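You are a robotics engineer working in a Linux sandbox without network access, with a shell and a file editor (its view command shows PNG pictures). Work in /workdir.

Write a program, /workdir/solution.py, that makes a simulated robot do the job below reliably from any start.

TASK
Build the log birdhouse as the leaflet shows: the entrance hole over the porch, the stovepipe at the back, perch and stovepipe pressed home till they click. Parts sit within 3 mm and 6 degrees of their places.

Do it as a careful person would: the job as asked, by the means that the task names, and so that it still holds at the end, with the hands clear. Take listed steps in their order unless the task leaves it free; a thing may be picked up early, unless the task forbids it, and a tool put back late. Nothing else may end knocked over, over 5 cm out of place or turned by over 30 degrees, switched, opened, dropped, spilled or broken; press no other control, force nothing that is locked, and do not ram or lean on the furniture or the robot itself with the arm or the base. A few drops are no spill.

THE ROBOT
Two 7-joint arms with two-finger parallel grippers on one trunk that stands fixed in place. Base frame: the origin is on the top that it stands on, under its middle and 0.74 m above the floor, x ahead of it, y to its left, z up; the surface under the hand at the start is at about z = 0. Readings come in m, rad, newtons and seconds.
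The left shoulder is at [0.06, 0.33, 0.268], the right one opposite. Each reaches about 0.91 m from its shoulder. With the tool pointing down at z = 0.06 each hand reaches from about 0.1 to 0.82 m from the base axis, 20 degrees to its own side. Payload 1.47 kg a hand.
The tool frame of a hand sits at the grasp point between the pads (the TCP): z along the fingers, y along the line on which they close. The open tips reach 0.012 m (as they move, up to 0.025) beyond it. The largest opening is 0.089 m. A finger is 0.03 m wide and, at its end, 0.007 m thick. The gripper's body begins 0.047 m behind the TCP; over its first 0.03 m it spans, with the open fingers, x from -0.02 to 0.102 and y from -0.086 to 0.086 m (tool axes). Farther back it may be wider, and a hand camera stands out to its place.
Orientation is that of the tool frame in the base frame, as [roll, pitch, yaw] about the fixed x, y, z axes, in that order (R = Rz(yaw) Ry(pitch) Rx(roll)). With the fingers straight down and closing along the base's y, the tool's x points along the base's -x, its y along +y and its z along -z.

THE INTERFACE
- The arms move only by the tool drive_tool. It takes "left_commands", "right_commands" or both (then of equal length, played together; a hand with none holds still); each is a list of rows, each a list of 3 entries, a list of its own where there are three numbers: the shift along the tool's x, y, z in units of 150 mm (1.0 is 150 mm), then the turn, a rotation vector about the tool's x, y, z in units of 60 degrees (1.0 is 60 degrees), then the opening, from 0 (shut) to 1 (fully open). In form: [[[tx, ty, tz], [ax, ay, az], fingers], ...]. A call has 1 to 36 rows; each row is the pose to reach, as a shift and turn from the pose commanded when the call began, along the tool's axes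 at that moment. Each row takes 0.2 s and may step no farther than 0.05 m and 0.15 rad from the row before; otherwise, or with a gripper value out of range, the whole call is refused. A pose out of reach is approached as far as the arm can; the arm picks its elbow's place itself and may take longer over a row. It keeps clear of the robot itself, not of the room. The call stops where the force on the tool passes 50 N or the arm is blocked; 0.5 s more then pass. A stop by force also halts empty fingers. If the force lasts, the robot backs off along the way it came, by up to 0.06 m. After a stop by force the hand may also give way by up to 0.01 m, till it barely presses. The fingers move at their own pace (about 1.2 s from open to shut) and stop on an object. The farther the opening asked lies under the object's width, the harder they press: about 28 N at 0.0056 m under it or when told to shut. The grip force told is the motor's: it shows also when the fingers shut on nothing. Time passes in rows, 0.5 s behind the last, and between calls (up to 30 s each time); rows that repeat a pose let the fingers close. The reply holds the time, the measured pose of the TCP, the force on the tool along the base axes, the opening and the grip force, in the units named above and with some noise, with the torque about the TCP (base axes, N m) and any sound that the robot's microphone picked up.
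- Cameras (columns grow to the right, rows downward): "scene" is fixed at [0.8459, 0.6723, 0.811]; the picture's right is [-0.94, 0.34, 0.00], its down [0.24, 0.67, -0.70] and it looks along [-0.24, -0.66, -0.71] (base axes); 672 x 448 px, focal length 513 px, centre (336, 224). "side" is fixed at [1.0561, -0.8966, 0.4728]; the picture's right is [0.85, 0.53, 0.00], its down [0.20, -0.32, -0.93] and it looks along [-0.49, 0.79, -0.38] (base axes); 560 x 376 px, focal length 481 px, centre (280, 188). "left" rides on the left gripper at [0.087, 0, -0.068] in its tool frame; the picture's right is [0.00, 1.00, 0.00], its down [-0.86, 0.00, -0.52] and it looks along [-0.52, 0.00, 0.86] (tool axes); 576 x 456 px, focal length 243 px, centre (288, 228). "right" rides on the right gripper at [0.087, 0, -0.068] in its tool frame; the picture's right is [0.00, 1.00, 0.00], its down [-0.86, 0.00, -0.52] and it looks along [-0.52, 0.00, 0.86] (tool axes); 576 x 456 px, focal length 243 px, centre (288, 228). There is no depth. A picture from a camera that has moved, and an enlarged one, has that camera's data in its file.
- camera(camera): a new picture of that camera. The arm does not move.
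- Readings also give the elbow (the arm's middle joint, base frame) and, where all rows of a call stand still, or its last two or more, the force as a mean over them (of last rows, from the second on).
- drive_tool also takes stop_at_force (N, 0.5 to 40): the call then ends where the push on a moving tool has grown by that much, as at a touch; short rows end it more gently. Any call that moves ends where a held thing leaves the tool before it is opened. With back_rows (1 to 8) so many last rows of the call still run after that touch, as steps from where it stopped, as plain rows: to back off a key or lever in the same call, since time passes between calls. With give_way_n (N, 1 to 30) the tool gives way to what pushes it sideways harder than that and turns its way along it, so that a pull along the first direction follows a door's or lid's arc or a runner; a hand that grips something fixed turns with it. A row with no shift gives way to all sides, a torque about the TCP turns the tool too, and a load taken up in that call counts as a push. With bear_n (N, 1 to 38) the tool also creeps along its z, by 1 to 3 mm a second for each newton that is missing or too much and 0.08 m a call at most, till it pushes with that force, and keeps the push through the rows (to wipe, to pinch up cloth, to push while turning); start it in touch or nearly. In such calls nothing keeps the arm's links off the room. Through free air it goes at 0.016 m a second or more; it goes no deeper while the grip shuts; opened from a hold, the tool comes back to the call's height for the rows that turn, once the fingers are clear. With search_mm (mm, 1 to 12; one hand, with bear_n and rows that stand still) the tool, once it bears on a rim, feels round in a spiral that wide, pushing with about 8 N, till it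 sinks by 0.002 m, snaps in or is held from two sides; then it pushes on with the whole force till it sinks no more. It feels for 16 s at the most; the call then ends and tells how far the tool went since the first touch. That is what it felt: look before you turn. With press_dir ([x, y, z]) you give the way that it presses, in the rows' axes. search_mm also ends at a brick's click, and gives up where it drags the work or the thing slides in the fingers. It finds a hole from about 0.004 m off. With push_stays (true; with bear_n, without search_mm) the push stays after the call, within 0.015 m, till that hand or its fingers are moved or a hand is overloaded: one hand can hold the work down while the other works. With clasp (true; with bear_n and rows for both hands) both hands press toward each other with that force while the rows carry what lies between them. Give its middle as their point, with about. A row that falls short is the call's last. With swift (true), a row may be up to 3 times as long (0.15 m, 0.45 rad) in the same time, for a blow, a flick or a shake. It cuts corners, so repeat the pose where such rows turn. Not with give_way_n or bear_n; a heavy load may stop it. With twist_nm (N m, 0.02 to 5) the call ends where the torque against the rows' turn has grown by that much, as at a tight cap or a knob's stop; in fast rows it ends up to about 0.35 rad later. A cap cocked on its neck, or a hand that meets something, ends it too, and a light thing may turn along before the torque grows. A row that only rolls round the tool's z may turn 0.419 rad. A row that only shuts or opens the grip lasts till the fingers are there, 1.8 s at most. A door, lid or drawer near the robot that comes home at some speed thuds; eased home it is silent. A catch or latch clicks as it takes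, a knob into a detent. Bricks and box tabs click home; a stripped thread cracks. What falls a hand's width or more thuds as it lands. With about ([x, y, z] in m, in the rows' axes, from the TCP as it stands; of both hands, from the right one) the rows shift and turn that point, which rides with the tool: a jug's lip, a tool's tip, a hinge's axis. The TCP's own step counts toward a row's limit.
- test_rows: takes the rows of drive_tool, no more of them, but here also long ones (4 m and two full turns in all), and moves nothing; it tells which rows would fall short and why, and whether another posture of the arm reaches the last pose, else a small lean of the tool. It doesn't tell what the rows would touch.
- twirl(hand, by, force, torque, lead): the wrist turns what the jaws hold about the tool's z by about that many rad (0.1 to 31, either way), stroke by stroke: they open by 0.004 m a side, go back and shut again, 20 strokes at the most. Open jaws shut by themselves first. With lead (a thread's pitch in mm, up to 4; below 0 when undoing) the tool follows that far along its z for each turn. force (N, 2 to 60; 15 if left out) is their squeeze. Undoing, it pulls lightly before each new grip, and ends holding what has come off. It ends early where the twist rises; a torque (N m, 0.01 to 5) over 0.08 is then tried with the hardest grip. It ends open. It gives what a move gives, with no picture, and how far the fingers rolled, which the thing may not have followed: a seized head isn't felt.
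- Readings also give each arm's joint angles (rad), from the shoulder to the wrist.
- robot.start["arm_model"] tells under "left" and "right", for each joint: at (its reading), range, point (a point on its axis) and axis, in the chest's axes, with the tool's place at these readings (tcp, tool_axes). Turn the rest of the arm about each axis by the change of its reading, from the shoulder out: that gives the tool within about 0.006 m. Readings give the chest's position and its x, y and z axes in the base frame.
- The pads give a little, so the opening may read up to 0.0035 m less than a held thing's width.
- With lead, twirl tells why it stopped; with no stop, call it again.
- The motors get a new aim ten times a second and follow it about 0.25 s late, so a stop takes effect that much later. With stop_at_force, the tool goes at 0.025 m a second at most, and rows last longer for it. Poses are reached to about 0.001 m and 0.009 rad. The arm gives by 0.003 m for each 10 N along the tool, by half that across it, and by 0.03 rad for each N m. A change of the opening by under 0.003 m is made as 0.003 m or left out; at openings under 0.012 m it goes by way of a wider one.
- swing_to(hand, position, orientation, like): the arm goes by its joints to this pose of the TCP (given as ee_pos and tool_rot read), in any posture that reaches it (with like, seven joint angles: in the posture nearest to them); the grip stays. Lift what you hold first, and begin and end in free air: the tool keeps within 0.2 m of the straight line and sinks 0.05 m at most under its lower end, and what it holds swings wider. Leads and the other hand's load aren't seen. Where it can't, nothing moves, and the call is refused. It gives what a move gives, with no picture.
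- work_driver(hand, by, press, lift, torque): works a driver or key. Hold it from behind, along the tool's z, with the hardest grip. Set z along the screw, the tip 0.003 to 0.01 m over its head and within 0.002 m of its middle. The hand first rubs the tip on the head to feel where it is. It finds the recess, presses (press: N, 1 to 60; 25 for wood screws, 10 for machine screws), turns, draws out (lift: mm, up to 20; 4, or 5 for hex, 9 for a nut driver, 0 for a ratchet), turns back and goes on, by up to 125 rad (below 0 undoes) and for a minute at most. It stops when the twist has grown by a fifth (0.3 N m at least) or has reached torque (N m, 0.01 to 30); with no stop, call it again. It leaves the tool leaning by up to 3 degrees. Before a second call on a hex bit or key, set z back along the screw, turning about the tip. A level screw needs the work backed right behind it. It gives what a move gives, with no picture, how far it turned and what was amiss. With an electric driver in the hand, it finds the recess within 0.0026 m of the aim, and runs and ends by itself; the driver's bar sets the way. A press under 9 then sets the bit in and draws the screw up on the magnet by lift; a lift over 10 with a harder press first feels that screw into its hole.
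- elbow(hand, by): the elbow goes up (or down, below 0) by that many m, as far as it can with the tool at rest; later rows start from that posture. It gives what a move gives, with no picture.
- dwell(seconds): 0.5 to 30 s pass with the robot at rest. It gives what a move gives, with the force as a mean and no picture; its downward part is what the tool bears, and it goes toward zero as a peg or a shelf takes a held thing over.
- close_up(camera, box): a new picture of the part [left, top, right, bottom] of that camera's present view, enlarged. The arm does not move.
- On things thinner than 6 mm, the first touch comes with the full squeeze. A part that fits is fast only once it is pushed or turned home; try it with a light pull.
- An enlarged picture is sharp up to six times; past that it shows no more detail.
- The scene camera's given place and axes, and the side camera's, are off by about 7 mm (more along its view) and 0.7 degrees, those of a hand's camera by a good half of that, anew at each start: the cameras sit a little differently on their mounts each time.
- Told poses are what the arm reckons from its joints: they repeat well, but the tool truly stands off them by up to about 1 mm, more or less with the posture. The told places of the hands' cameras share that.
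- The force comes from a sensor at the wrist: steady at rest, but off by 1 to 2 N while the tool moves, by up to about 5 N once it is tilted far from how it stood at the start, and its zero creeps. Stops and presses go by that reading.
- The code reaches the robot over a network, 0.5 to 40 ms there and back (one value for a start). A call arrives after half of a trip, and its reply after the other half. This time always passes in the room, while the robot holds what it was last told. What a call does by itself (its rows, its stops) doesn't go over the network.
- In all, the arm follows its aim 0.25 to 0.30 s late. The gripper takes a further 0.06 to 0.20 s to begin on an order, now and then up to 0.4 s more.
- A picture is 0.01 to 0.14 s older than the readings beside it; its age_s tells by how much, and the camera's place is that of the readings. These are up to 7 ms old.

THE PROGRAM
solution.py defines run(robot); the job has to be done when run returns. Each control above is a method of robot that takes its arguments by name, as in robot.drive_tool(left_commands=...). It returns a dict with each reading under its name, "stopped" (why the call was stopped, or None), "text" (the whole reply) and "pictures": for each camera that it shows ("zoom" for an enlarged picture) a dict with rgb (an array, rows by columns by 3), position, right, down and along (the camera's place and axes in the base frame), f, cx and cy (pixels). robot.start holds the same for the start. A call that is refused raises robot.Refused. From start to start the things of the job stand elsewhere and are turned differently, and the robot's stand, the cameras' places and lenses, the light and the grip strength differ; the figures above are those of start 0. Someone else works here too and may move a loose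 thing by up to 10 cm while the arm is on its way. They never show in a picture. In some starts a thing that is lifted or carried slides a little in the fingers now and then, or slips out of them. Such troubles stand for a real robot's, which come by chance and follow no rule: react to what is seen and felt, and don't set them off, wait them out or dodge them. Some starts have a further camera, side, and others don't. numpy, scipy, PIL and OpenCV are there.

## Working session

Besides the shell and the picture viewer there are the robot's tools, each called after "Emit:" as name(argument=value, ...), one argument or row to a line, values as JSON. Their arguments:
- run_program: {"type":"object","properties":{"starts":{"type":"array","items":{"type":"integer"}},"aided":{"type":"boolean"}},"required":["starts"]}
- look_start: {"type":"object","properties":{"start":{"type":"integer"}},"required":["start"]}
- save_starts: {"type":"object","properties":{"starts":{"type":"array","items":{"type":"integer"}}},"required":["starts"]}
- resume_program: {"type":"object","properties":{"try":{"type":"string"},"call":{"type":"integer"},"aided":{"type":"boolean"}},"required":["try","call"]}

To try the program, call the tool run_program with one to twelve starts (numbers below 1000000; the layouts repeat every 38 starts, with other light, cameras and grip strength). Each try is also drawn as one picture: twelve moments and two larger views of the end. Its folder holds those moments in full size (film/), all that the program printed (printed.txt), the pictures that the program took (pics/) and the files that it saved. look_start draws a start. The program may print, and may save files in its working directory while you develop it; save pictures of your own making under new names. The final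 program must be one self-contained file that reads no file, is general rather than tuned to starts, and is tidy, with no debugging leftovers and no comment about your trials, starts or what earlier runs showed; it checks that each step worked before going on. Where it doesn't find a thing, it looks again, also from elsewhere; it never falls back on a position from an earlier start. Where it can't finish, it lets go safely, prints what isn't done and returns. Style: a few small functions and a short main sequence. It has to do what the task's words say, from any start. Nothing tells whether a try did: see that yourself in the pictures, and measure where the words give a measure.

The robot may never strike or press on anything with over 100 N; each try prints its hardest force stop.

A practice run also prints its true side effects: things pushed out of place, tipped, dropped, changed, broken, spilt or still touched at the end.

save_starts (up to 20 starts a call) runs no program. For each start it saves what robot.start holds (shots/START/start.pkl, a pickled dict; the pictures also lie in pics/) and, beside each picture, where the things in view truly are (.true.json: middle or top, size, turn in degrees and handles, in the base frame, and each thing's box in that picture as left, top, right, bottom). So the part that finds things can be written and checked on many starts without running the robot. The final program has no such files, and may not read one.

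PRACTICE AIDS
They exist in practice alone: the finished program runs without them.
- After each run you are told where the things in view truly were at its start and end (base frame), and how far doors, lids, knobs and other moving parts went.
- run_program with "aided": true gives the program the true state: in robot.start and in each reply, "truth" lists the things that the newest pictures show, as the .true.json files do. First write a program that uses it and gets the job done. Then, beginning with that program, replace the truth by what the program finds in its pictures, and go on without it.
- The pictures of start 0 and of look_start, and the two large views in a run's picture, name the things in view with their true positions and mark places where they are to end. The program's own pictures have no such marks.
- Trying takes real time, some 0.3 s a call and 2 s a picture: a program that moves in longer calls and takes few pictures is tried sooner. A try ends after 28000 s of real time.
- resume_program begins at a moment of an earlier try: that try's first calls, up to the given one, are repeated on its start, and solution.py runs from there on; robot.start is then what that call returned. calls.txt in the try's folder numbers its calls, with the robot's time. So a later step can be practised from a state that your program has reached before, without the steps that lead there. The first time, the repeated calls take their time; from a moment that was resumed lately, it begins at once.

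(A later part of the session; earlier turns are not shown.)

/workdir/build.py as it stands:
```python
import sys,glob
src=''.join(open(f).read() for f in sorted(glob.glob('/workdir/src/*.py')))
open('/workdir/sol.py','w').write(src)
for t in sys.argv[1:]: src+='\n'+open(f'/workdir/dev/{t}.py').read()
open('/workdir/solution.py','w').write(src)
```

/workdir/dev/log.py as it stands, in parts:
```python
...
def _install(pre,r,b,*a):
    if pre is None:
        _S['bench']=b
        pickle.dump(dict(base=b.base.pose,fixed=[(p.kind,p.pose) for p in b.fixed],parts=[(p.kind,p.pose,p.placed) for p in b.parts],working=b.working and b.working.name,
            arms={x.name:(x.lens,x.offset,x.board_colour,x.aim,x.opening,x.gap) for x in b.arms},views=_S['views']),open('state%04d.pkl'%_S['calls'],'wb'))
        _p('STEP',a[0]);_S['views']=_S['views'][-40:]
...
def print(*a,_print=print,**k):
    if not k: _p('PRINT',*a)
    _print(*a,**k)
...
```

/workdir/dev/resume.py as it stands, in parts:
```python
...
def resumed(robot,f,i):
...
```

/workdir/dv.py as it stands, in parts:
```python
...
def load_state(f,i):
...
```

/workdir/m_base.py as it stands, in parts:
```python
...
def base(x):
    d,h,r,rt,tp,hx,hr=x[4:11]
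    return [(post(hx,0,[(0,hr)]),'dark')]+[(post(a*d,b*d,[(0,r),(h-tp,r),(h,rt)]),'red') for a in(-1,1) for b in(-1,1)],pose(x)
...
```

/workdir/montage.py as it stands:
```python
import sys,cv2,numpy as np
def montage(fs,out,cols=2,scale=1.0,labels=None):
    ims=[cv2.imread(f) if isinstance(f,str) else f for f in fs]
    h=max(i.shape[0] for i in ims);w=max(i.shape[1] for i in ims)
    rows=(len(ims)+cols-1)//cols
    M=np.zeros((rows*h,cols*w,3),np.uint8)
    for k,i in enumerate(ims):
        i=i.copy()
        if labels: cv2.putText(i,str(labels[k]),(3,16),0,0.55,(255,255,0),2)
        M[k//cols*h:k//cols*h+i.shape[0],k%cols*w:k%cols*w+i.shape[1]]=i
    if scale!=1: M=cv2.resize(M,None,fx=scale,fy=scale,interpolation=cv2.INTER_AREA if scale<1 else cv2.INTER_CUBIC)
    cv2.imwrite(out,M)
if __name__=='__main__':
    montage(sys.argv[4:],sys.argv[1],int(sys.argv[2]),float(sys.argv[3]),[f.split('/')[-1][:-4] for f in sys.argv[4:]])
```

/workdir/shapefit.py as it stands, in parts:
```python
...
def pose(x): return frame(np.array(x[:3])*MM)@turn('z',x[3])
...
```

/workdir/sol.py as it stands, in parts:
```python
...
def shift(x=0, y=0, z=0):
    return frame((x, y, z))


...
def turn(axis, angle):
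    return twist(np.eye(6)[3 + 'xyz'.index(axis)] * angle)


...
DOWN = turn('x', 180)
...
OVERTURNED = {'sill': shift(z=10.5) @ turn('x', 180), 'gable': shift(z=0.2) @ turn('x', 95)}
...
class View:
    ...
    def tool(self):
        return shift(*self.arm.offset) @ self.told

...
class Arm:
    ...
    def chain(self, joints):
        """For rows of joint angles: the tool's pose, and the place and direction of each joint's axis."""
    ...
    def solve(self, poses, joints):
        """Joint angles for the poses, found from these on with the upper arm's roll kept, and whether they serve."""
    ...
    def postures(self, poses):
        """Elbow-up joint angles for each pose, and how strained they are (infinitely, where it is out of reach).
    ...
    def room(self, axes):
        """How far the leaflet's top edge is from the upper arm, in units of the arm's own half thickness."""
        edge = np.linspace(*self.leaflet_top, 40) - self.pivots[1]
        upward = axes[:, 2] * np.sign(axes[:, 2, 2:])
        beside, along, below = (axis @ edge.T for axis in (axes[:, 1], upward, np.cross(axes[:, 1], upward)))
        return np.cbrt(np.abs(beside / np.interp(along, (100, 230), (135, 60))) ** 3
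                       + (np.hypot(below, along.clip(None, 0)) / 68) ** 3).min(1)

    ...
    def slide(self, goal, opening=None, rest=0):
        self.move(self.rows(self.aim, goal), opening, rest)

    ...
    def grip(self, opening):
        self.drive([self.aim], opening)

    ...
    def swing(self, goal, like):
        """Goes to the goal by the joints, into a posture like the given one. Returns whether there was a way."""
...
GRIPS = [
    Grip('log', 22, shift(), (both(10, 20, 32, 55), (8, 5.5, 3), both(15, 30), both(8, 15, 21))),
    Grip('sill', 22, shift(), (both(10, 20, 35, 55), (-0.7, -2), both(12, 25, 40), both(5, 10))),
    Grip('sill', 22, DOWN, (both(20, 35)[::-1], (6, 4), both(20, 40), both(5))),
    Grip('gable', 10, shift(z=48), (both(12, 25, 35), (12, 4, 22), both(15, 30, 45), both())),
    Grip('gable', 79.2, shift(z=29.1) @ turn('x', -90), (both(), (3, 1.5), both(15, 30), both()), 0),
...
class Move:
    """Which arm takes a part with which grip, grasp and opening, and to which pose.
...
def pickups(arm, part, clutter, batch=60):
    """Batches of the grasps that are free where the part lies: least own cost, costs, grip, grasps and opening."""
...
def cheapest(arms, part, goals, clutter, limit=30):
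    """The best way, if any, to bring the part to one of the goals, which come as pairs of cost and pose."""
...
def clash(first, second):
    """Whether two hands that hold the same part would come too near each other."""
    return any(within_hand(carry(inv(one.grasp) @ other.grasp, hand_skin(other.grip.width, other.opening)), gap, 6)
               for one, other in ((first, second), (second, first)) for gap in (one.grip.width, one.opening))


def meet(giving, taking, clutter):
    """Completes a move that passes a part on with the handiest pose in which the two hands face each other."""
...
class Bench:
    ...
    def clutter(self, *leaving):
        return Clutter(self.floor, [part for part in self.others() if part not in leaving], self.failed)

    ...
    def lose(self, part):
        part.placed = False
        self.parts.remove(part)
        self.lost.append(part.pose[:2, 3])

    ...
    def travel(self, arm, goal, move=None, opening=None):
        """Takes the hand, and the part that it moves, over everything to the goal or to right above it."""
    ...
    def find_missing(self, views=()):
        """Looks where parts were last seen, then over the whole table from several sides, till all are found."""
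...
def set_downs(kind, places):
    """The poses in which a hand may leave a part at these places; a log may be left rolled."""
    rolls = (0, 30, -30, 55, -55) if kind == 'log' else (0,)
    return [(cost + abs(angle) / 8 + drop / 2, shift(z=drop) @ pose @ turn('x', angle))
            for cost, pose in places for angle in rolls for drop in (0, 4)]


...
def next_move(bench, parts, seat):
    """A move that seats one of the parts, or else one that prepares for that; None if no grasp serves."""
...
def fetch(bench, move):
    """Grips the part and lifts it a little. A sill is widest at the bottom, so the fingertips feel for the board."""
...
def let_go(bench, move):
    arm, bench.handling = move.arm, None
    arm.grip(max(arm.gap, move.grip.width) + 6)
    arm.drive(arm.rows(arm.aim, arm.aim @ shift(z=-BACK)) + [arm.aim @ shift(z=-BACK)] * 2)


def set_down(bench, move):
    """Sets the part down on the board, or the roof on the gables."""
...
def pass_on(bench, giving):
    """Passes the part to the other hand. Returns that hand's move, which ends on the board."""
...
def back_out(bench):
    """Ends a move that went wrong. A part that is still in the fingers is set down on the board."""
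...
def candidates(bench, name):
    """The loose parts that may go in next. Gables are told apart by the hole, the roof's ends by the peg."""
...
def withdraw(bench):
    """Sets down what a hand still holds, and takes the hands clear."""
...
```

```bash
cd /workdir && ls runs/022_start15/state* | head -2; cat > dev/x3.py <<'E'
def upset(b):
    global havens
    sill=max((p for p in b.parts if p.kind=='sill'),key=lambda p:p.pose[0,3]);cl=b.clutter(sill);moves=[]
    for giver,taker in(b.arms,b.arms[::-1]):
        gs=sorted([Move(c,giver,sill,g,x,o) for _,cs,g,some,o in pickups(giver,sill,cl) for c,x in zip(cs,some)],key=lambda m:m.cost)[:8]
        ts=[Move(c,taker,sill,GRIPS[2],x,36) for c,x in zip(*GRIPS[2].grasps)]
        for g in gs: moves+=[meet(g,t,cl) for t in itertools.islice((t for t in ts if not clash(g,t)),4)]
    m=min(moves,key=lambda m:m.cost);fetch(b,m);h=havens
    havens=lambda *a:[(c,T@OVERTURNED['sill']) for c,T in h(*a)]
    m=pass_on(b,m);havens=h;set_down(b,m);print('sill',sill.pose[:3,3],sill.pose[:3,2]);b.lose(sill)
    g=[p for p in b.parts if p.kind=='gable'][0]
    m=cheapest(b.arms,g,set_downs('gable',havens(b,g,1,(sill.pose,))[:4]),b.clutter(g));fetch(b,m)
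    b.travel(m.arm,shift(z=70)@m.goal@turn('x',15)@m.grasp,m);let_go(b,m);g.pose=m.goal;b.lose(g)
def run(robot):
    b=resumed(robot,'runs/022_start15/state0066.pkl',15);_S['bench']=b;_S['views']=[]
    upset(b);print('UPSET at call',_S['calls'])
    b.find_missing();_install(None,None,b,'x')
    for name in('sill','plain gable'):
      for k in range(2):
        try:
            back_out(b)
            if b.lost: b.find_missing()
            ps=candidates(b,name);print(name,[p.overturned for p in ps])
            if ps[0].overturned:
                m=next_move(b,ps,b.base.pose);fetch(b,m);set_down(b,pass_on(b,m))
        except Trouble as e: print(name,e)
    _install(None,None,b,'y');withdraw(b)
E
f=$(basename $(ls runs/022_start15/state* | head -1)); sed -i "s/state0066.pkl/$f/" dev/x3.py; python3 build.py resume x3 log
```

```text
runs/022_start15/state0067.pkl
runs/022_start15/state0099.pkl
```

Emit:
resume_program(
  try="022_start15",
  call=67,
)

```text
start 15: the program ran to its end; ended at 111 s after 14 calls; force stops 0; side effects: bh log0a is still touched; picture: runs/024_start15/film.png
truly, at the start (base frame, m): split sill log middle [0.686, 0.0, 0.014], turned 90.0 degrees; split sill log middle [0.634, 0.0, 0.014], turned 90.0 degrees; notched log middle [0.67, -0.2, 0.02], turned 90.0 degrees; notched log middle [0.67, -0.37, 0.02], turned 90.0 degrees; notched log middle [0.616, -0.2, 0.02], turned 90.0 degrees; notched log middle [0.617, -0.397, 0.02], turned 80.0 degrees; notched log middle [0.562, -0.2, 0.02], turned 90.0 degrees; notched log middle [0.562, -0.37, 0.02], turned 90.0 degrees; notched log middle [0.508, -0.2, 0.02], turned 90.0 degrees; notched log middle [0.508, -0.37, 0.02], turned 90.0 degrees; notched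 log middle [0.454, -0.2, 0.02], turned 90.0 degrees; notched log middle [0.454, -0.37, 0.02], turned 90.0 degrees; notched log middle [0.349, -0.111, 0.011], turned -90.0 degrees; notched log middle [0.4, -0.37, 0.02], turned 90.0 degrees; entrance gable middle [0.465, 0.135, 0.049], turned 180.0 degrees; plain gable middle [0.465, 0.195, 0.049], turned 180.0 degrees
truly, at the end (base frame, m): split sill log middle [0.668, 0.006, 0.12], turned 73.0 degrees; split sill log middle [0.634, 0.0, 0.014], turned 90.0 degrees; notched log middle [0.67, -0.2, 0.02], turned 90.0 degrees; notched log middle [0.67, -0.37, 0.02], turned 90.0 degrees; notched log middle [0.616, -0.2, 0.02], turned 90.0 degrees; notched log middle [0.617, -0.397, 0.02], turned 81.0 degrees; notched log middle [0.562, -0.2, 0.02], turned 90.0 degrees; notched log middle [0.562, -0.37, 0.02], turned 90.0 degrees; notched log middle [0.508, -0.2, 0.02], turned 90.0 degrees; notched log middle [0.508, -0.37, 0.02], turned 90.0 degrees; notched log middle [0.454, -0.2, 0.02], turned 90.0 degrees; notched log middle [0.454, -0.37, 0.02], turned 90.0 degrees; notched log middle [0.349, -0.111, 0.011], turned -90.0 degrees; notched log middle [0.4, -0.37, 0.02], turned 90.0 degrees; entrance gable middle [0.465, 0.135, 0.049], turned -180.0 degrees; plain gable middle [0.465, 0.195, 0.049], turned -180.0 degrees
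: the arm was blocked (upper arm on something outside); the commanded pose is now the measured one)

END real 89 leant 1
```

```bash
cd /workdir; cut -c1-190 runs/024_start15/log.txt | head -100
```

```text
   0    0s DETOUR-PASS sill right w22 cost 4.7 at [687.5  -0.3   9. ] to [630.   0. 220.] tilt 0/88 G [-10.    0.   26.9] open 32 real 64
   4  100s  refine sill True sup 0.86 [ 0.1  2.2 -0.1  0.  -0.  -0.1] z 8.9 roll 0
   6  101s  refine sill True sup 0.87 [ 0.2  0.1  0.  -0.   0.  -0. ] z 8.9 roll -0
   7  103s  feel (6,) short 0.0 [0.3 0.1 0.6] F [ 0.2 -0.4  0.1]
   8  105s  feel (4, 1) short 0.0 [ 0.1 -0.   1.4] F [-0.2 -0.9  2.1]
  11  108s  inhand None gap 21.9 sup 0.85 slip [ 0.  -0.  -0.1  0.9  0.2 -0.1] vs goal [-87.9 186.4 -15.1  66.7  65.7 -55.6]
  11  108s  fetched None gap 21.9 q3 0.01
  13  110s    stop: REFUSED swing_to it found no way there; nothing moved
  14  111s    !! the right upper arm leant on something, up to 44 N [0.476, 1.152, 0.003, 0.487, 0.042, 1.592, -0.798]
  14  111s    room 1.05 [0.476, 1.152, 0.003, 0.487, 0.042, 1.592, -0.798]
  14  111s    unlike [0.476, 1.152, 0.003, 0.487, 0.042, 1.592, -0.798] [0.46, 0.89, -0.08, 0.97, 0.46, 1.49, -0.16]
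  14  111s    stop: ght hand): the arm was blocked (upper arm on something outside);
Traceback (most recent call last):
  File "solution.py", line 1680, in run
    try: _run(_Rec(robot))
         ~~~~^^^^^^^^^^^^^
  File "solution.py", line 1576, in run
    upset(b);print('UPSET at call',_S['calls'])
    ~~~~~^^^
  File "solution.py", line 1570, in upset
    m=pass_on(b,m);havens=h;set_down(b,m);print('sill',sill.pose[:3,3],sill.pose[:3,2]);b.lose(sill)
  File "solution.py", line 1360, in pass_on
    hold_over(bench, giving, 0)
    ~~~~~~~~~^^^^^^^^^^^^^^^^^^
  File "solution.py", line 1309, in hold_over
    bench.travel(arm, pose @ move.grasp, move)
    ~~~~~~~~~~~~^^^^^^^^^^^^^^^^^^^^^^^^^^^^^^
  File "solution.py", line 998, in travel
    arm.cross(goal, points, self.skyline(move and move.part))
    ~~~~~~~~~^^^^^^^^^^^^^^^^^^^^^^^^^^^^^^^^^^^^^^^^^^^^^^^^
  File "solution.py", line 689, in cross
    if all(self.swing(stop, like) for stop, like in zip(stops[1:], joints[1:])):
       ~~~^^^^^^^^^^^^^^^^^^^^^^^^^^^^^^^^^^^^^^^^^^^^^^^^^^^^^^^^^^^^^^^^^^^^^
  File "solution.py", line 689, in <genexpr>
    if all(self.swing(stop, like) for stop, like in zip(stops[1:], joints[1:])):
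           ~~~~~~~~~~^^^^^^^^^^^^
  File "solution.py", line 678, in swing
    raise Trouble(f'the {self.name} arm was stopped ({self.reply["stopped"]})')
<run_path>.Trouble: the right arm was stopped (stopped (right hand): the arm was blocked (upper arm on something outside); the commanded pose is now the measured one)
  14  111s PRINT : the arm was blocked (upper arm on something outside); the commanded pose is now the measured one)

  14  111s PRINT END real 89 leant 1
```

```bash
cd /workdir && cat runs/024_start15/calls.txt | tail -6; ls runs/024_start15/film; cat > t_h.py <<'E'
from dv import *
b=load_state('runs/022_start15/state0067.pkl',15);a=b.arms[1];print(a.leaflet_top)
q=np.array([[0.476, 1.152, 0.003, 0.487, 0.042, 1.592, -0.798],[0.46, 0.89, -0.08, 0.97, 0.46, 1.49, -0.16]])
T,P,A=a.chain(q);print(T[:,:3,3],P[0],a.room(A))
for z in (36,48,80,120,140):
    U=T[0].copy();U[:3,:3]=(turn('z',90)@DOWN)[:3,:3];U[:3,3]=(687,-10,z);j,s=a.postures(U[None]);print(z,j,s,a.room(a.chain(j)[2]))
E
python3 t_h.py
```

```text
75 105.0 s drive_tool
76 106.3 s drive_tool
77 108.1 s drive_tool
78 108.1 s camera
79 109.6 s drive_tool
80 111.1 s swing_to
00_0s.png
01_12s.png
02_21s.png
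03_39s.png
04_45s.png
05_56s.png
06_62s.png
07_75s.png
08_81s.png
09_96s.png
10_101s.png
11_111s.png
[[ 155.62 -194.15  262.31]
 [ 131.53  225.15  262.25]]
[[667.85  -3.58 140.76]
 [609.24  16.73 149.52]] [[  60.1  -329.9   268.  ]
 [  60.1  -329.9   268.  ]
 [ 298.09 -207.22  387.18]
 [ 317.   -197.28  339.15]
 [ 625.22  -38.09  393.12]
 [ 625.22  -38.09  393.12]
 [ 682.81   -3.36  289.81]] [1.05 1.45]
36 [[ 0.49  1.09 -0.03  0.91  0.03  1.14 -1.11]] [1.77] [1.14]
48 [[ 0.49  1.08 -0.03  0.91  0.03  1.16 -1.11]] [1.59] [1.17]
80 [[ 0.49  1.04 -0.03  0.88  0.03  1.22 -1.11]] [1.33] [1.23]
120 [[ 0.48  1.02 -0.03  0.81  0.02  1.32 -1.11]] [1.46] [1.27]
140 [[ 0.48  1.02 -0.03  0.75  0.02  1.37 -1.11]] [1.78] [1.27]
```

View /workdir/runs/024_start15/film.png

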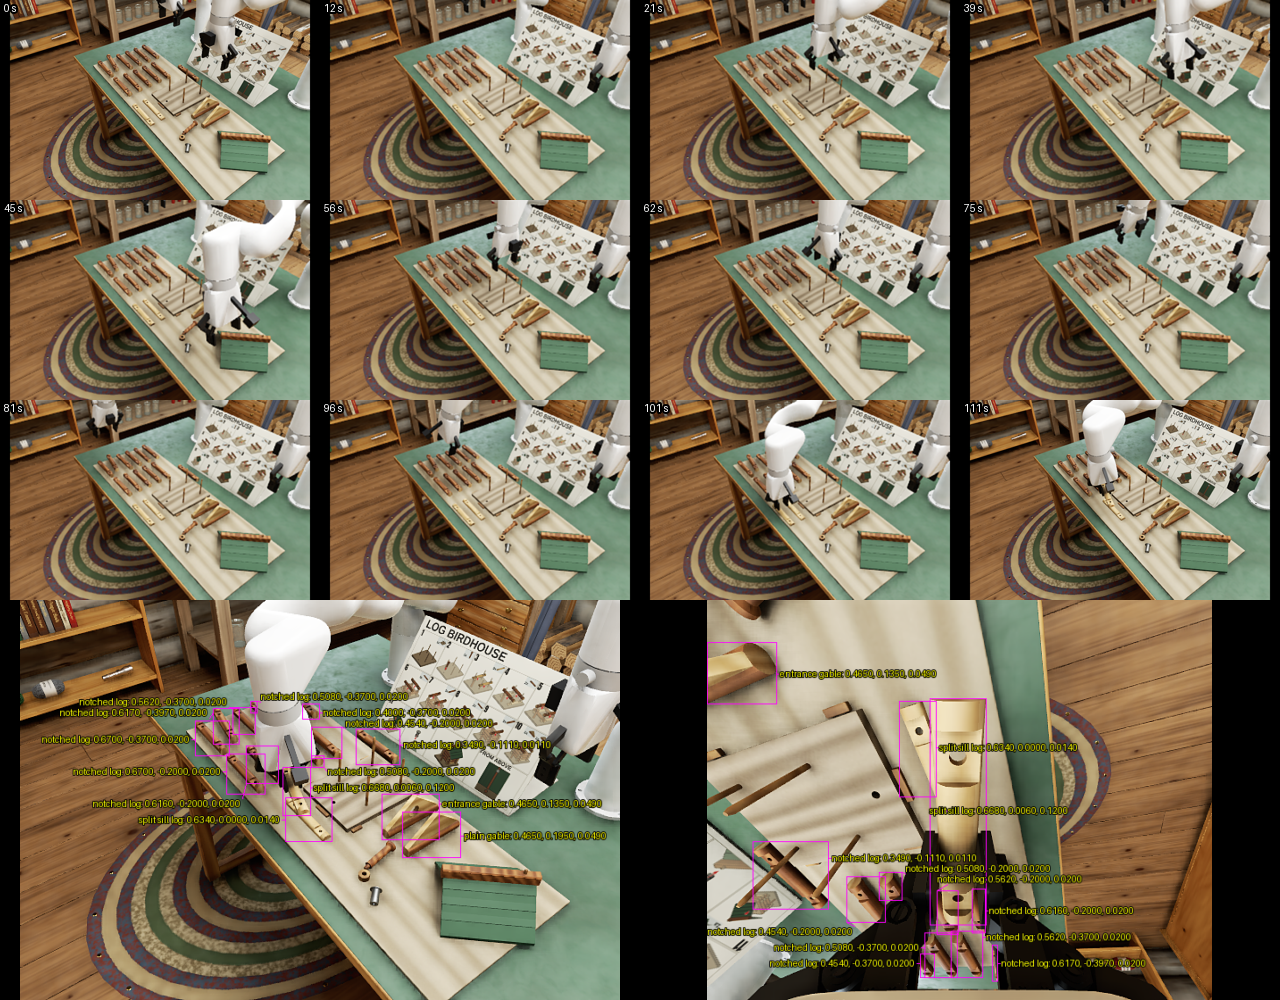

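```bash
cd /workdir && cat > dev/x4.py <<'E'
def run(robot):
    np.set_printoptions(precision=2)
    b=resumed(robot,'runs/022_start15/state0067.pkl',15);a=b.arms[1];a.opening=0
    print('start',a.joints,a.tool[:3,3]);q0=a.joints.copy()
    def go(q,tag):
        T=a.chain(q[None])[0][0];t=a.reply['clock']
        try: ok=a.swing(T,q)
        except Trouble as e: ok=str(e)[40:90]
        print(tag,ok,'%.1fs'%(a.reply['clock']-t),q,'->',a.joints,T[:3,3].round(),a.reply['text'].split('\n')[0][:100] if ok is not True else '')
    a.slide(shift(0,-200,30)@a.aim,rest=2)
    d=np.array([-.55,0,0,0,0,0,0]);q1=np.array([0.46, 0.89, -0.08, 0.97, 0.46, 1.49, -0.16])
    for k in(1,2,.5,3,4):
        go(q0+d,'home');go(q0+d+k*(q1-q0),'k%g'%k)
E
python3 build.py resume x4
```

```text
(no output)
```

Emit:
resume_program(
  try="024_start15",
  call=79,
)

```text
start 15: the program ran to its end; ended at 122 s after 11 calls; force stops 0; side effects: bh log0a is still touched; picture: runs/025_start15/film.png
truly, at the start (base frame, m): split sill log middle [0.686, 0.0, 0.014], turned 90.0 degrees; split sill log middle [0.634, 0.0, 0.014], turned 90.0 degrees; notched log middle [0.67, -0.2, 0.02], turned 90.0 degrees; notched log middle [0.67, -0.37, 0.02], turned 90.0 degrees; notched log middle [0.616, -0.2, 0.02], turned 90.0 degrees; notched log middle [0.617, -0.397, 0.02], turned 80.0 degrees; notched log middle [0.562, -0.2, 0.02], turned 90.0 degrees; notched log middle [0.562, -0.37, 0.02], turned 90.0 degrees; notched log middle [0.508, -0.2, 0.02], turned 90.0 degrees; notched log middle [0.508, -0.37, 0.02], turned 90.0 degrees; notched log middle [0.454, -0.2, 0.02], turned 90.0 degrees; notched log middle [0.454, -0.37, 0.02], turned 90.0 degrees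; notched log middle [0.349, -0.111, 0.011], turned -90.0 degrees; notched log middle [0.4, -0.37, 0.02], turned 90.0 degrees; entrance gable middle [0.465, 0.135, 0.049], turned 180.0 degrees; plain gable middle [0.465, 0.195, 0.049], turned 180.0 degrees
truly, at the end (base frame, m): split sill log middle [0.685, -0.291, 0.436], turned 161.0 degrees; split sill log middle [0.634, 0.0, 0.014], turned 90.0 degrees; notched log middle [0.67, -0.2, 0.02], turned 90.0 degrees; notched log middle [0.67, -0.37, 0.02], turned 90.0 degrees; notched log middle [0.616, -0.2, 0.02], turned 90.0 degrees; notched log middle [0.617, -0.397, 0.02], turned 81.0 degrees; notched log middle [0.562, -0.2, 0.02], turned 90.0 degrees; notched log middle [0.562, -0.37, 0.02], turned 90.0 degrees; notched log middle [0.508, -0.2, 0.02], turned 90.0 degrees; notched log middle [0.508, -0.37, 0.02], turned 90.0 degrees; notched log middle [0.454, -0.2, 0.02], turned 90.0 degrees; notched log middle [0.454, -0.37, 0.02], turned 90.0 degrees; notched log middle [0.349, -0.111, 0.011], turned -90.0 degrees; notched log middle [0.4, -0.37, 0.02], turned 90.0 degrees; entrance gable middle [0.465, 0.135, 0.049], turned -180.0 degrees; plain gable middle [0.465, 0.195, 0.049], turned -180.0 degrees
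start [ 0.46  1.01  0.02  0.77 -0.02  1.36 -1.09] [684.73  -9.61 136.2 ]
home True 2.2s [-0.09  1.01  0.02  0.77 -0.02  1.36 -1.09] -> [-0.08  1.03  0.01  0.73 -0.01  1.38 -1.09] [ 761. -386.  136.] 
k1 True 3.1s [-0.09  0.89 -0.08  0.97  0.46  1.49 -0.16] -> [-0.11  0.91 -0.04  0.95  0.43  1.49 -0.15] [ 709. -321.  150.] 
home False 0.0s [-0.09  1.01  0.02  0.77 -0.02  1.36 -1.09] -> [-0.11  0.91 -0.04  0.95  0.43  1.49 -0.15] [ 761. -386.  136.] clock: 116.9
k2 True 1.8s [-0.09  0.77 -0.18  1.17  0.94  1.62  0.77] -> [-0.11  0.77 -0.15  1.17  0.93  1.61  0.78] [ 684. -271.  211.] 
home False 0.0s [-0.09  1.01  0.02  0.77 -0.02  1.36 -1.09] -> [-0.11  0.77 -0.15  1.17  0.93  1.61  0.78] [ 761. -386.  136.] clock: 118.7
k0.5 False 0.0s [-0.09  0.95 -0.03  0.87  0.22  1.43 -0.63] -> [-0.11  0.77 -0.15  1.17  0.93  1.61  0.78] [ 733. -353.  137.] clock: 118.7
home False 0.0s [-0.09  1.01  0.02  0.77 -0.02  1.36 -1.09] -> [-0.11  0.77 -0.15  1.17  0.93  1.61  0.78] [ 761. -386.  136.] clock: 118.7
k3 True 1.8s [-0.1   0.64 -0.28  1.38  1.42  1.74  1.7 ] -> [-0.12  0.65 -0.24  1.37  1.4   1.73  1.71] [ 685. -261.  311.] 
home False 0.0s [-0.09  1.01  0.02  0.77 -0.02  1.36 -1.09] -> [-0.12  0.65 -0.24  1.37  1.4   1.73  1.71] [ 761. -386.  136.] clock: 120.5
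k4 True 1.9s [-0.1   0.52 -0.38  1.58  1.9   1.87  2.63] -> [-0.11  0.53 -0.37  1.57  1.9   1.87  2.64] [ 686. -312.  431.]
```

```bash
cd /workdir && cat runs/025_start15/printed.txt
```

```text
start [ 0.46  1.01  0.02  0.77 -0.02  1.36 -1.09] [684.73  -9.61 136.2 ]
home True 2.2s [-0.09  1.01  0.02  0.77 -0.02  1.36 -1.09] -> [-0.08  1.03  0.01  0.73 -0.01  1.38 -1.09] [ 761. -386.  136.] 
k1 True 3.1s [-0.09  0.89 -0.08  0.97  0.46  1.49 -0.16] -> [-0.11  0.91 -0.04  0.95  0.43  1.49 -0.15] [ 709. -321.  150.] 
home False 0.0s [-0.09  1.01  0.02  0.77 -0.02  1.36 -1.09] -> [-0.11  0.91 -0.04  0.95  0.43  1.49 -0.15] [ 761. -386.  136.] clock: 116.9
k2 True 1.8s [-0.09  0.77 -0.18  1.17  0.94  1.62  0.77] -> [-0.11  0.77 -0.15  1.17  0.93  1.61  0.78] [ 684. -271.  211.] 
home False 0.0s [-0.09  1.01  0.02  0.77 -0.02  1.36 -1.09] -> [-0.11  0.77 -0.15  1.17  0.93  1.61  0.78] [ 761. -386.  136.] clock: 118.7
k0.5 False 0.0s [-0.09  0.95 -0.03  0.87  0.22  1.43 -0.63] -> [-0.11  0.77 -0.15  1.17  0.93  1.61  0.78] [ 733. -353.  137.] clock: 118.7
home False 0.0s [-0.09  1.01  0.02  0.77 -0.02  1.36 -1.09] -> [-0.11  0.77 -0.15  1.17  0.93  1.61  0.78] [ 761. -386.  136.] clock: 118.7
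k3 True 1.8s [-0.1   0.64 -0.28  1.38  1.42  1.74  1.7 ] -> [-0.12  0.65 -0.24  1.37  1.4   1.73  1.71] [ 685. -261.  311.] 
home False 0.0s [-0.09  1.01  0.02  0.77 -0.02  1.36 -1.09] -> [-0.12  0.65 -0.24  1.37  1.4   1.73  1.71] [ 761. -386.  136.] clock: 120.5
k4 True 1.9s [-0.1   0.52 -0.38  1.58  1.9   1.87  2.63] -> [-0.11  0.53 -0.37  1.57  1.9   1.87  2.64] [ 686. -312.  431.] 
```

```bash
cd /workdir && cat > dev/x4.py <<'E'
def run(robot):
    np.set_printoptions(precision=2)
    b=resumed(robot,'runs/022_start15/state0067.pkl',15);a=b.arms[1];a.opening=0
    def lifted(q,dz): return a.solve((shift(z=dz)@a.chain(q[None])[0]),q[None])[0][0]
    def go(q):
        T=a.chain(q[None])[0][0];t=a.reply['clock']
        try: ok=a.swing(T,q)
        except Trouble as e: return 'STOP'
        return '%.1f'%(a.reply['clock']-t)+('' if np.abs(a.joints-q).max()<.15 else str(a.joints-q)) if ok else 'no'
    def home(q):
        a.slide(a.chain(q[None])[0][0],rest=2);go(q)
    a.slide(shift(0,-200,30)@a.aim,rest=2)
    q0=np.array([-0.09,1.01,0.02,0.77,-0.02,1.36,-1.09]);q1=np.array([-0.09,0.89,-0.08,0.97,0.46,1.49,-0.16])
    def pair(tag,p,q):
        home(p);print(tag,a.chain(np.array([p,q]))[0][:,:3,3].round().tolist(),go(q),go(p))
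    def series():
        pair('base',q0,q1)
        for js in([6],[4],[1,3,5],[2],[1,3,4,5]):
            q=q0.copy();q[js]=q1[js];pair('only %s'%js,q0,q)
        pair('up40',lifted(q0,40),lifted(q1,40))
        pair('down40',lifted(q0,-40),lifted(q1,-40))
        near=lambda q,dz:a.solve(shift(-150,0,dz)@a.chain(q[None])[0],q[None])[0][0]
        for dz in(0,60,150): pair('near %d'%dz,near(q0,dz),near(q1,dz))
    series()
    home(q0);a.slide(shift(560,-500,40)@turn('z',0)@DOWN,rest=2);a.grip(40);a.slide(shift(z=100)@a.aim);print('empty')
    series()
E
python3 build.py resume x4
```

```text
(no output)
```

Emit:
resume_program(
  try="024_start15",
  call=79,
)

```text
start 15: the program ran to its end; ended at 233 s after 94 calls; force stops 0; side effects: none; picture: runs/026_start15/film.png
truly, at the start (base frame, m): split sill log middle [0.686, 0.0, 0.014], turned 90.0 degrees; split sill log middle [0.634, 0.0, 0.014], turned 90.0 degrees; notched log middle [0.67, -0.2, 0.02], turned 90.0 degrees; notched log middle [0.67, -0.37, 0.02], turned 90.0 degrees; notched log middle [0.616, -0.2, 0.02], turned 90.0 degrees; notched log middle [0.617, -0.397, 0.02], turned 80.0 degrees; notched log middle [0.562, -0.2, 0.02], turned 90.0 degrees; notched log middle [0.562, -0.37, 0.02], turned 90.0 degrees; notched log middle [0.508, -0.2, 0.02], turned 90.0 degrees; notched log middle [0.508, -0.37, 0.02], turned 90.0 degrees; notched log middle [0.454, -0.2, 0.02], turned 90.0 degrees; notched log middle [0.454, -0.37, 0.02], turned 90.0 degrees; notched log middle [0.349, -0.111, 0.011], turned -90.0 degrees; notched log middle [0.4, -0.37, 0.02], turned 90.0 degrees; entrance gable middle [0.465, 0.135, 0.049], turned 180.0 degrees; plain gable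 middle [0.465, 0.195, 0.049], turned 180.0 degrees
truly, at the end (base frame, m): split sill log middle [0.571, -0.5, 0.005], turned -1.0 degrees; split sill log middle [0.634, 0.0, 0.014], turned 90.0 degrees; notched log middle [0.67, -0.2, 0.02], turned 90.0 degrees; notched log middle [0.67, -0.37, 0.02], turned 90.0 degrees; notched log middle [0.616, -0.2, 0.02], turned 90.0 degrees; notched log middle [0.619, -0.398, 0.02], turned 77.0 degrees; notched log middle [0.562, -0.2, 0.02], turned 90.0 degrees; notched log middle [0.562, -0.37, 0.02], turned 90.0 degrees; notched log middle [0.508, -0.2, 0.02], turned 90.0 degrees; notched log middle [0.508, -0.37, 0.02], turned 90.0 degrees; notched log middle [0.454, -0.2, 0.02], turned 90.0 degrees; notched log middle [0.454, -0.37, 0.02], turned 90.0 degrees; notched log middle [0.349, -0.111, 0.011], turned -90.0 degrees; notched log middle [0.4, -0.37, 0.02], turned 90.0 degrees; entrance gable middle [0.465, 0.135, 0.049], turned -180.0 degrees; plain gable middle [0.465, 0.195, 0.049], turned -180.0 degrees
base [[761.0, -388.0, 137.0], [709.0, -321.0, 150.0]] 2.5 2.5
only [6] [[761.0, -388.0, 137.0], [761.0, -388.0, 137.0]] 1.8 1.8
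only [4] [[761.0, -388.0, 137.0], [774.0, -285.0, 162.0]] 1.2 1.2
only [1, 3, 5] [[761.0, -388.0, 137.0], [692.0, -382.0, 131.0]] 0.9 1.0
only [2] [[761.0, -388.0, 137.0], [756.0, -436.0, 139.0]] 0.9 0.8
only [1, 3, 4, 5] [[761.0, -388.0, 137.0], [708.0, -272.0, 157.0]] 1.3 1.2
up40 [[761.0, -388.0, 177.0], [709.0, -321.0, 190.0]] no 1.1
down40 [[761.0, -388.0, 97.0], [709.0, -321.0, 110.0]] 1.9 1.9
near 0 [[611.0, -388.0, 137.0], [559.0, -321.0, 150.0]] 1.7 1.7
near 60 [[611.0, -388.0, 197.0], [559.0, -321.0, 210.0]] 1.7 1.7
near 150 [[611.0, -388.0, 287.0], [559.0, -321.0, 300.0]] 1.8 1.8
empty
base [[761.0, -388.0, 137.0], [709.0, -321.0, 150.0]] 1.8 1.8
only [6] [[761.0, -388.0, 137.0], [761.0, -388.0, 137.0]] 1.8 1.7
only [4] [[761.0, -388.0, 137.0], [774.0, -285.0, 162.0]] 1.2 1.2
only [1, 3, 5] [[761.0, -388.0, 137.0], [692.0, -382.0, 131.0]] 0.9 1.0
only [2] [[761.0, -388.0, 137.0], [756.0, -436.0, 139.0]] 0.9 0.9
only [1, 3, 4, 5] [[761.0, -388.0, 137.0], [708.0, -272.0, 157.0]] 1.3 1.2
up40 [[761.0, -388.0, 177.0], [709.0, -321.0, 190.0]] 2.0 1.8
down40 [[761.0, -388.0, 97.0], [709.0, -321.0, 110.0]] 1.8 1.8
near 0 [[611.0, -388.0, 137.0], [559.0, -321.0, 150.0]] 1.6 1.7
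near 60 [[611.0, -388.0, 197.0], [559.0, -321.0, 210.0]] 1.7 1.7
near 150 [[611.0, -388.0, 287.0], [559.0, -321.0, 300.0]] 1.9 1.8
```

```bash
cd /workdir && cat runs/026_start15/printed.txt
```

```text
base [[761.0, -388.0, 137.0], [709.0, -321.0, 150.0]] 2.5 2.5
only [6] [[761.0, -388.0, 137.0], [761.0, -388.0, 137.0]] 1.8 1.8
only [4] [[761.0, -388.0, 137.0], [774.0, -285.0, 162.0]] 1.2 1.2
only [1, 3, 5] [[761.0, -388.0, 137.0], [692.0, -382.0, 131.0]] 0.9 1.0
only [2] [[761.0, -388.0, 137.0], [756.0, -436.0, 139.0]] 0.9 0.8
only [1, 3, 4, 5] [[761.0, -388.0, 137.0], [708.0, -272.0, 157.0]] 1.3 1.2
up40 [[761.0, -388.0, 177.0], [709.0, -321.0, 190.0]] no 1.1
down40 [[761.0, -388.0, 97.0], [709.0, -321.0, 110.0]] 1.9 1.9
near 0 [[611.0, -388.0, 137.0], [559.0, -321.0, 150.0]] 1.7 1.7
near 60 [[611.0, -388.0, 197.0], [559.0, -321.0, 210.0]] 1.7 1.7
near 150 [[611.0, -388.0, 287.0], [559.0, -321.0, 300.0]] 1.8 1.8
empty
base [[761.0, -388.0, 137.0], [709.0, -321.0, 150.0]] 1.8 1.8
only [6] [[761.0, -388.0, 137.0], [761.0, -388.0, 137.0]] 1.8 1.7
only [4] [[761.0, -388.0, 137.0], [774.0, -285.0, 162.0]] 1.2 1.2
only [1, 3, 5] [[761.0, -388.0, 137.0], [692.0, -382.0, 131.0]] 0.9 1.0
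only [2] [[761.0, -388.0, 137.0], [756.0, -436.0, 139.0]] 0.9 0.9
only [1, 3, 4, 5] [[761.0, -388.0, 137.0], [708.0, -272.0, 157.0]] 1.3 1.2
up40 [[761.0, -388.0, 177.0], [709.0, -321.0, 190.0]] 2.0 1.8
down40 [[761.0, -388.0, 97.0], [709.0, -321.0, 110.0]] 1.8 1.8
near 0 [[611.0, -388.0, 137.0], [559.0, -321.0, 150.0]] 1.6 1.7
near 60 [[611.0, -388.0, 197.0], [559.0, -321.0, 210.0]] 1.7 1.7
near 150 [[611.0, -388.0, 287.0], [559.0, -321.0, 300.0]] 1.9 1.8
```

```bash
cd /workdir && ls && wc -l src/*.py && cat build.py && ls dev runs
```

```text
build.py
colstat.py
core0.py
crop.py
dev
dv.py
ed.py
kin.py
lg.sh
lib0.py
lib1.py
m3.py
m_base.py
m_grip.py
m_parts.py
m_parts2.py
montage.py
mount0.pkl
pics
runs
shapefit.py
shots
sol.py
solution.py
src
start0
t_b.py
t_c.py
t_col.py
t_f.py
t_g.py
t_h.py
t_ik.py
t_ik2.py
t_k.py
t_l.py
t_p.py
t_s.py
t_v.py
tools.py
v
  182 src/a_geom.py
  188 src/b_view.py
   91 src/b_zsearch.py
   52 src/b_zzfind.py
  198 src/c_arm.py
  231 src/d_plan.py
  214 src/e_bench.py
  381 src/f_build.py
 1537 total
import sys,glob
src=''.join(open(f).read() for f in sorted(glob.glob('/workdir/src/*.py')))
open('/workdir/sol.py','w').write(src)
for t in sys.argv[1:]: src+='\n'+open(f'/workdir/dev/{t}.py').read()
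open('/workdir/solution.py','w').write(src)
dev:
collect.py
lean.py
log.py
logsonly.py
resume.py
swingtest.py
x1.py
x2.py
x3.py
x4.py

runs:
002_start0
003_start0
004_start0
005_start0
006_start0
007_start0
008_start0
009_start0
010_start0
011_start0
012_start11
012_start15
012_start16
012_start18
012_start2
012_start3
012_start4
012_start7
012_start8
012_start9
013_start0
013_start18
013_start2
013_start9
014_start15
015_start15
015_start2
016_start15
017_start15
017_start2
018_start15
018_start2
019_start15
019_start2
019_start4
019_start9
020_start15
021_start4
022_start15
022_start2
022_start3
022_start4
023_start3
024_start15
025_start15
026_start15
```

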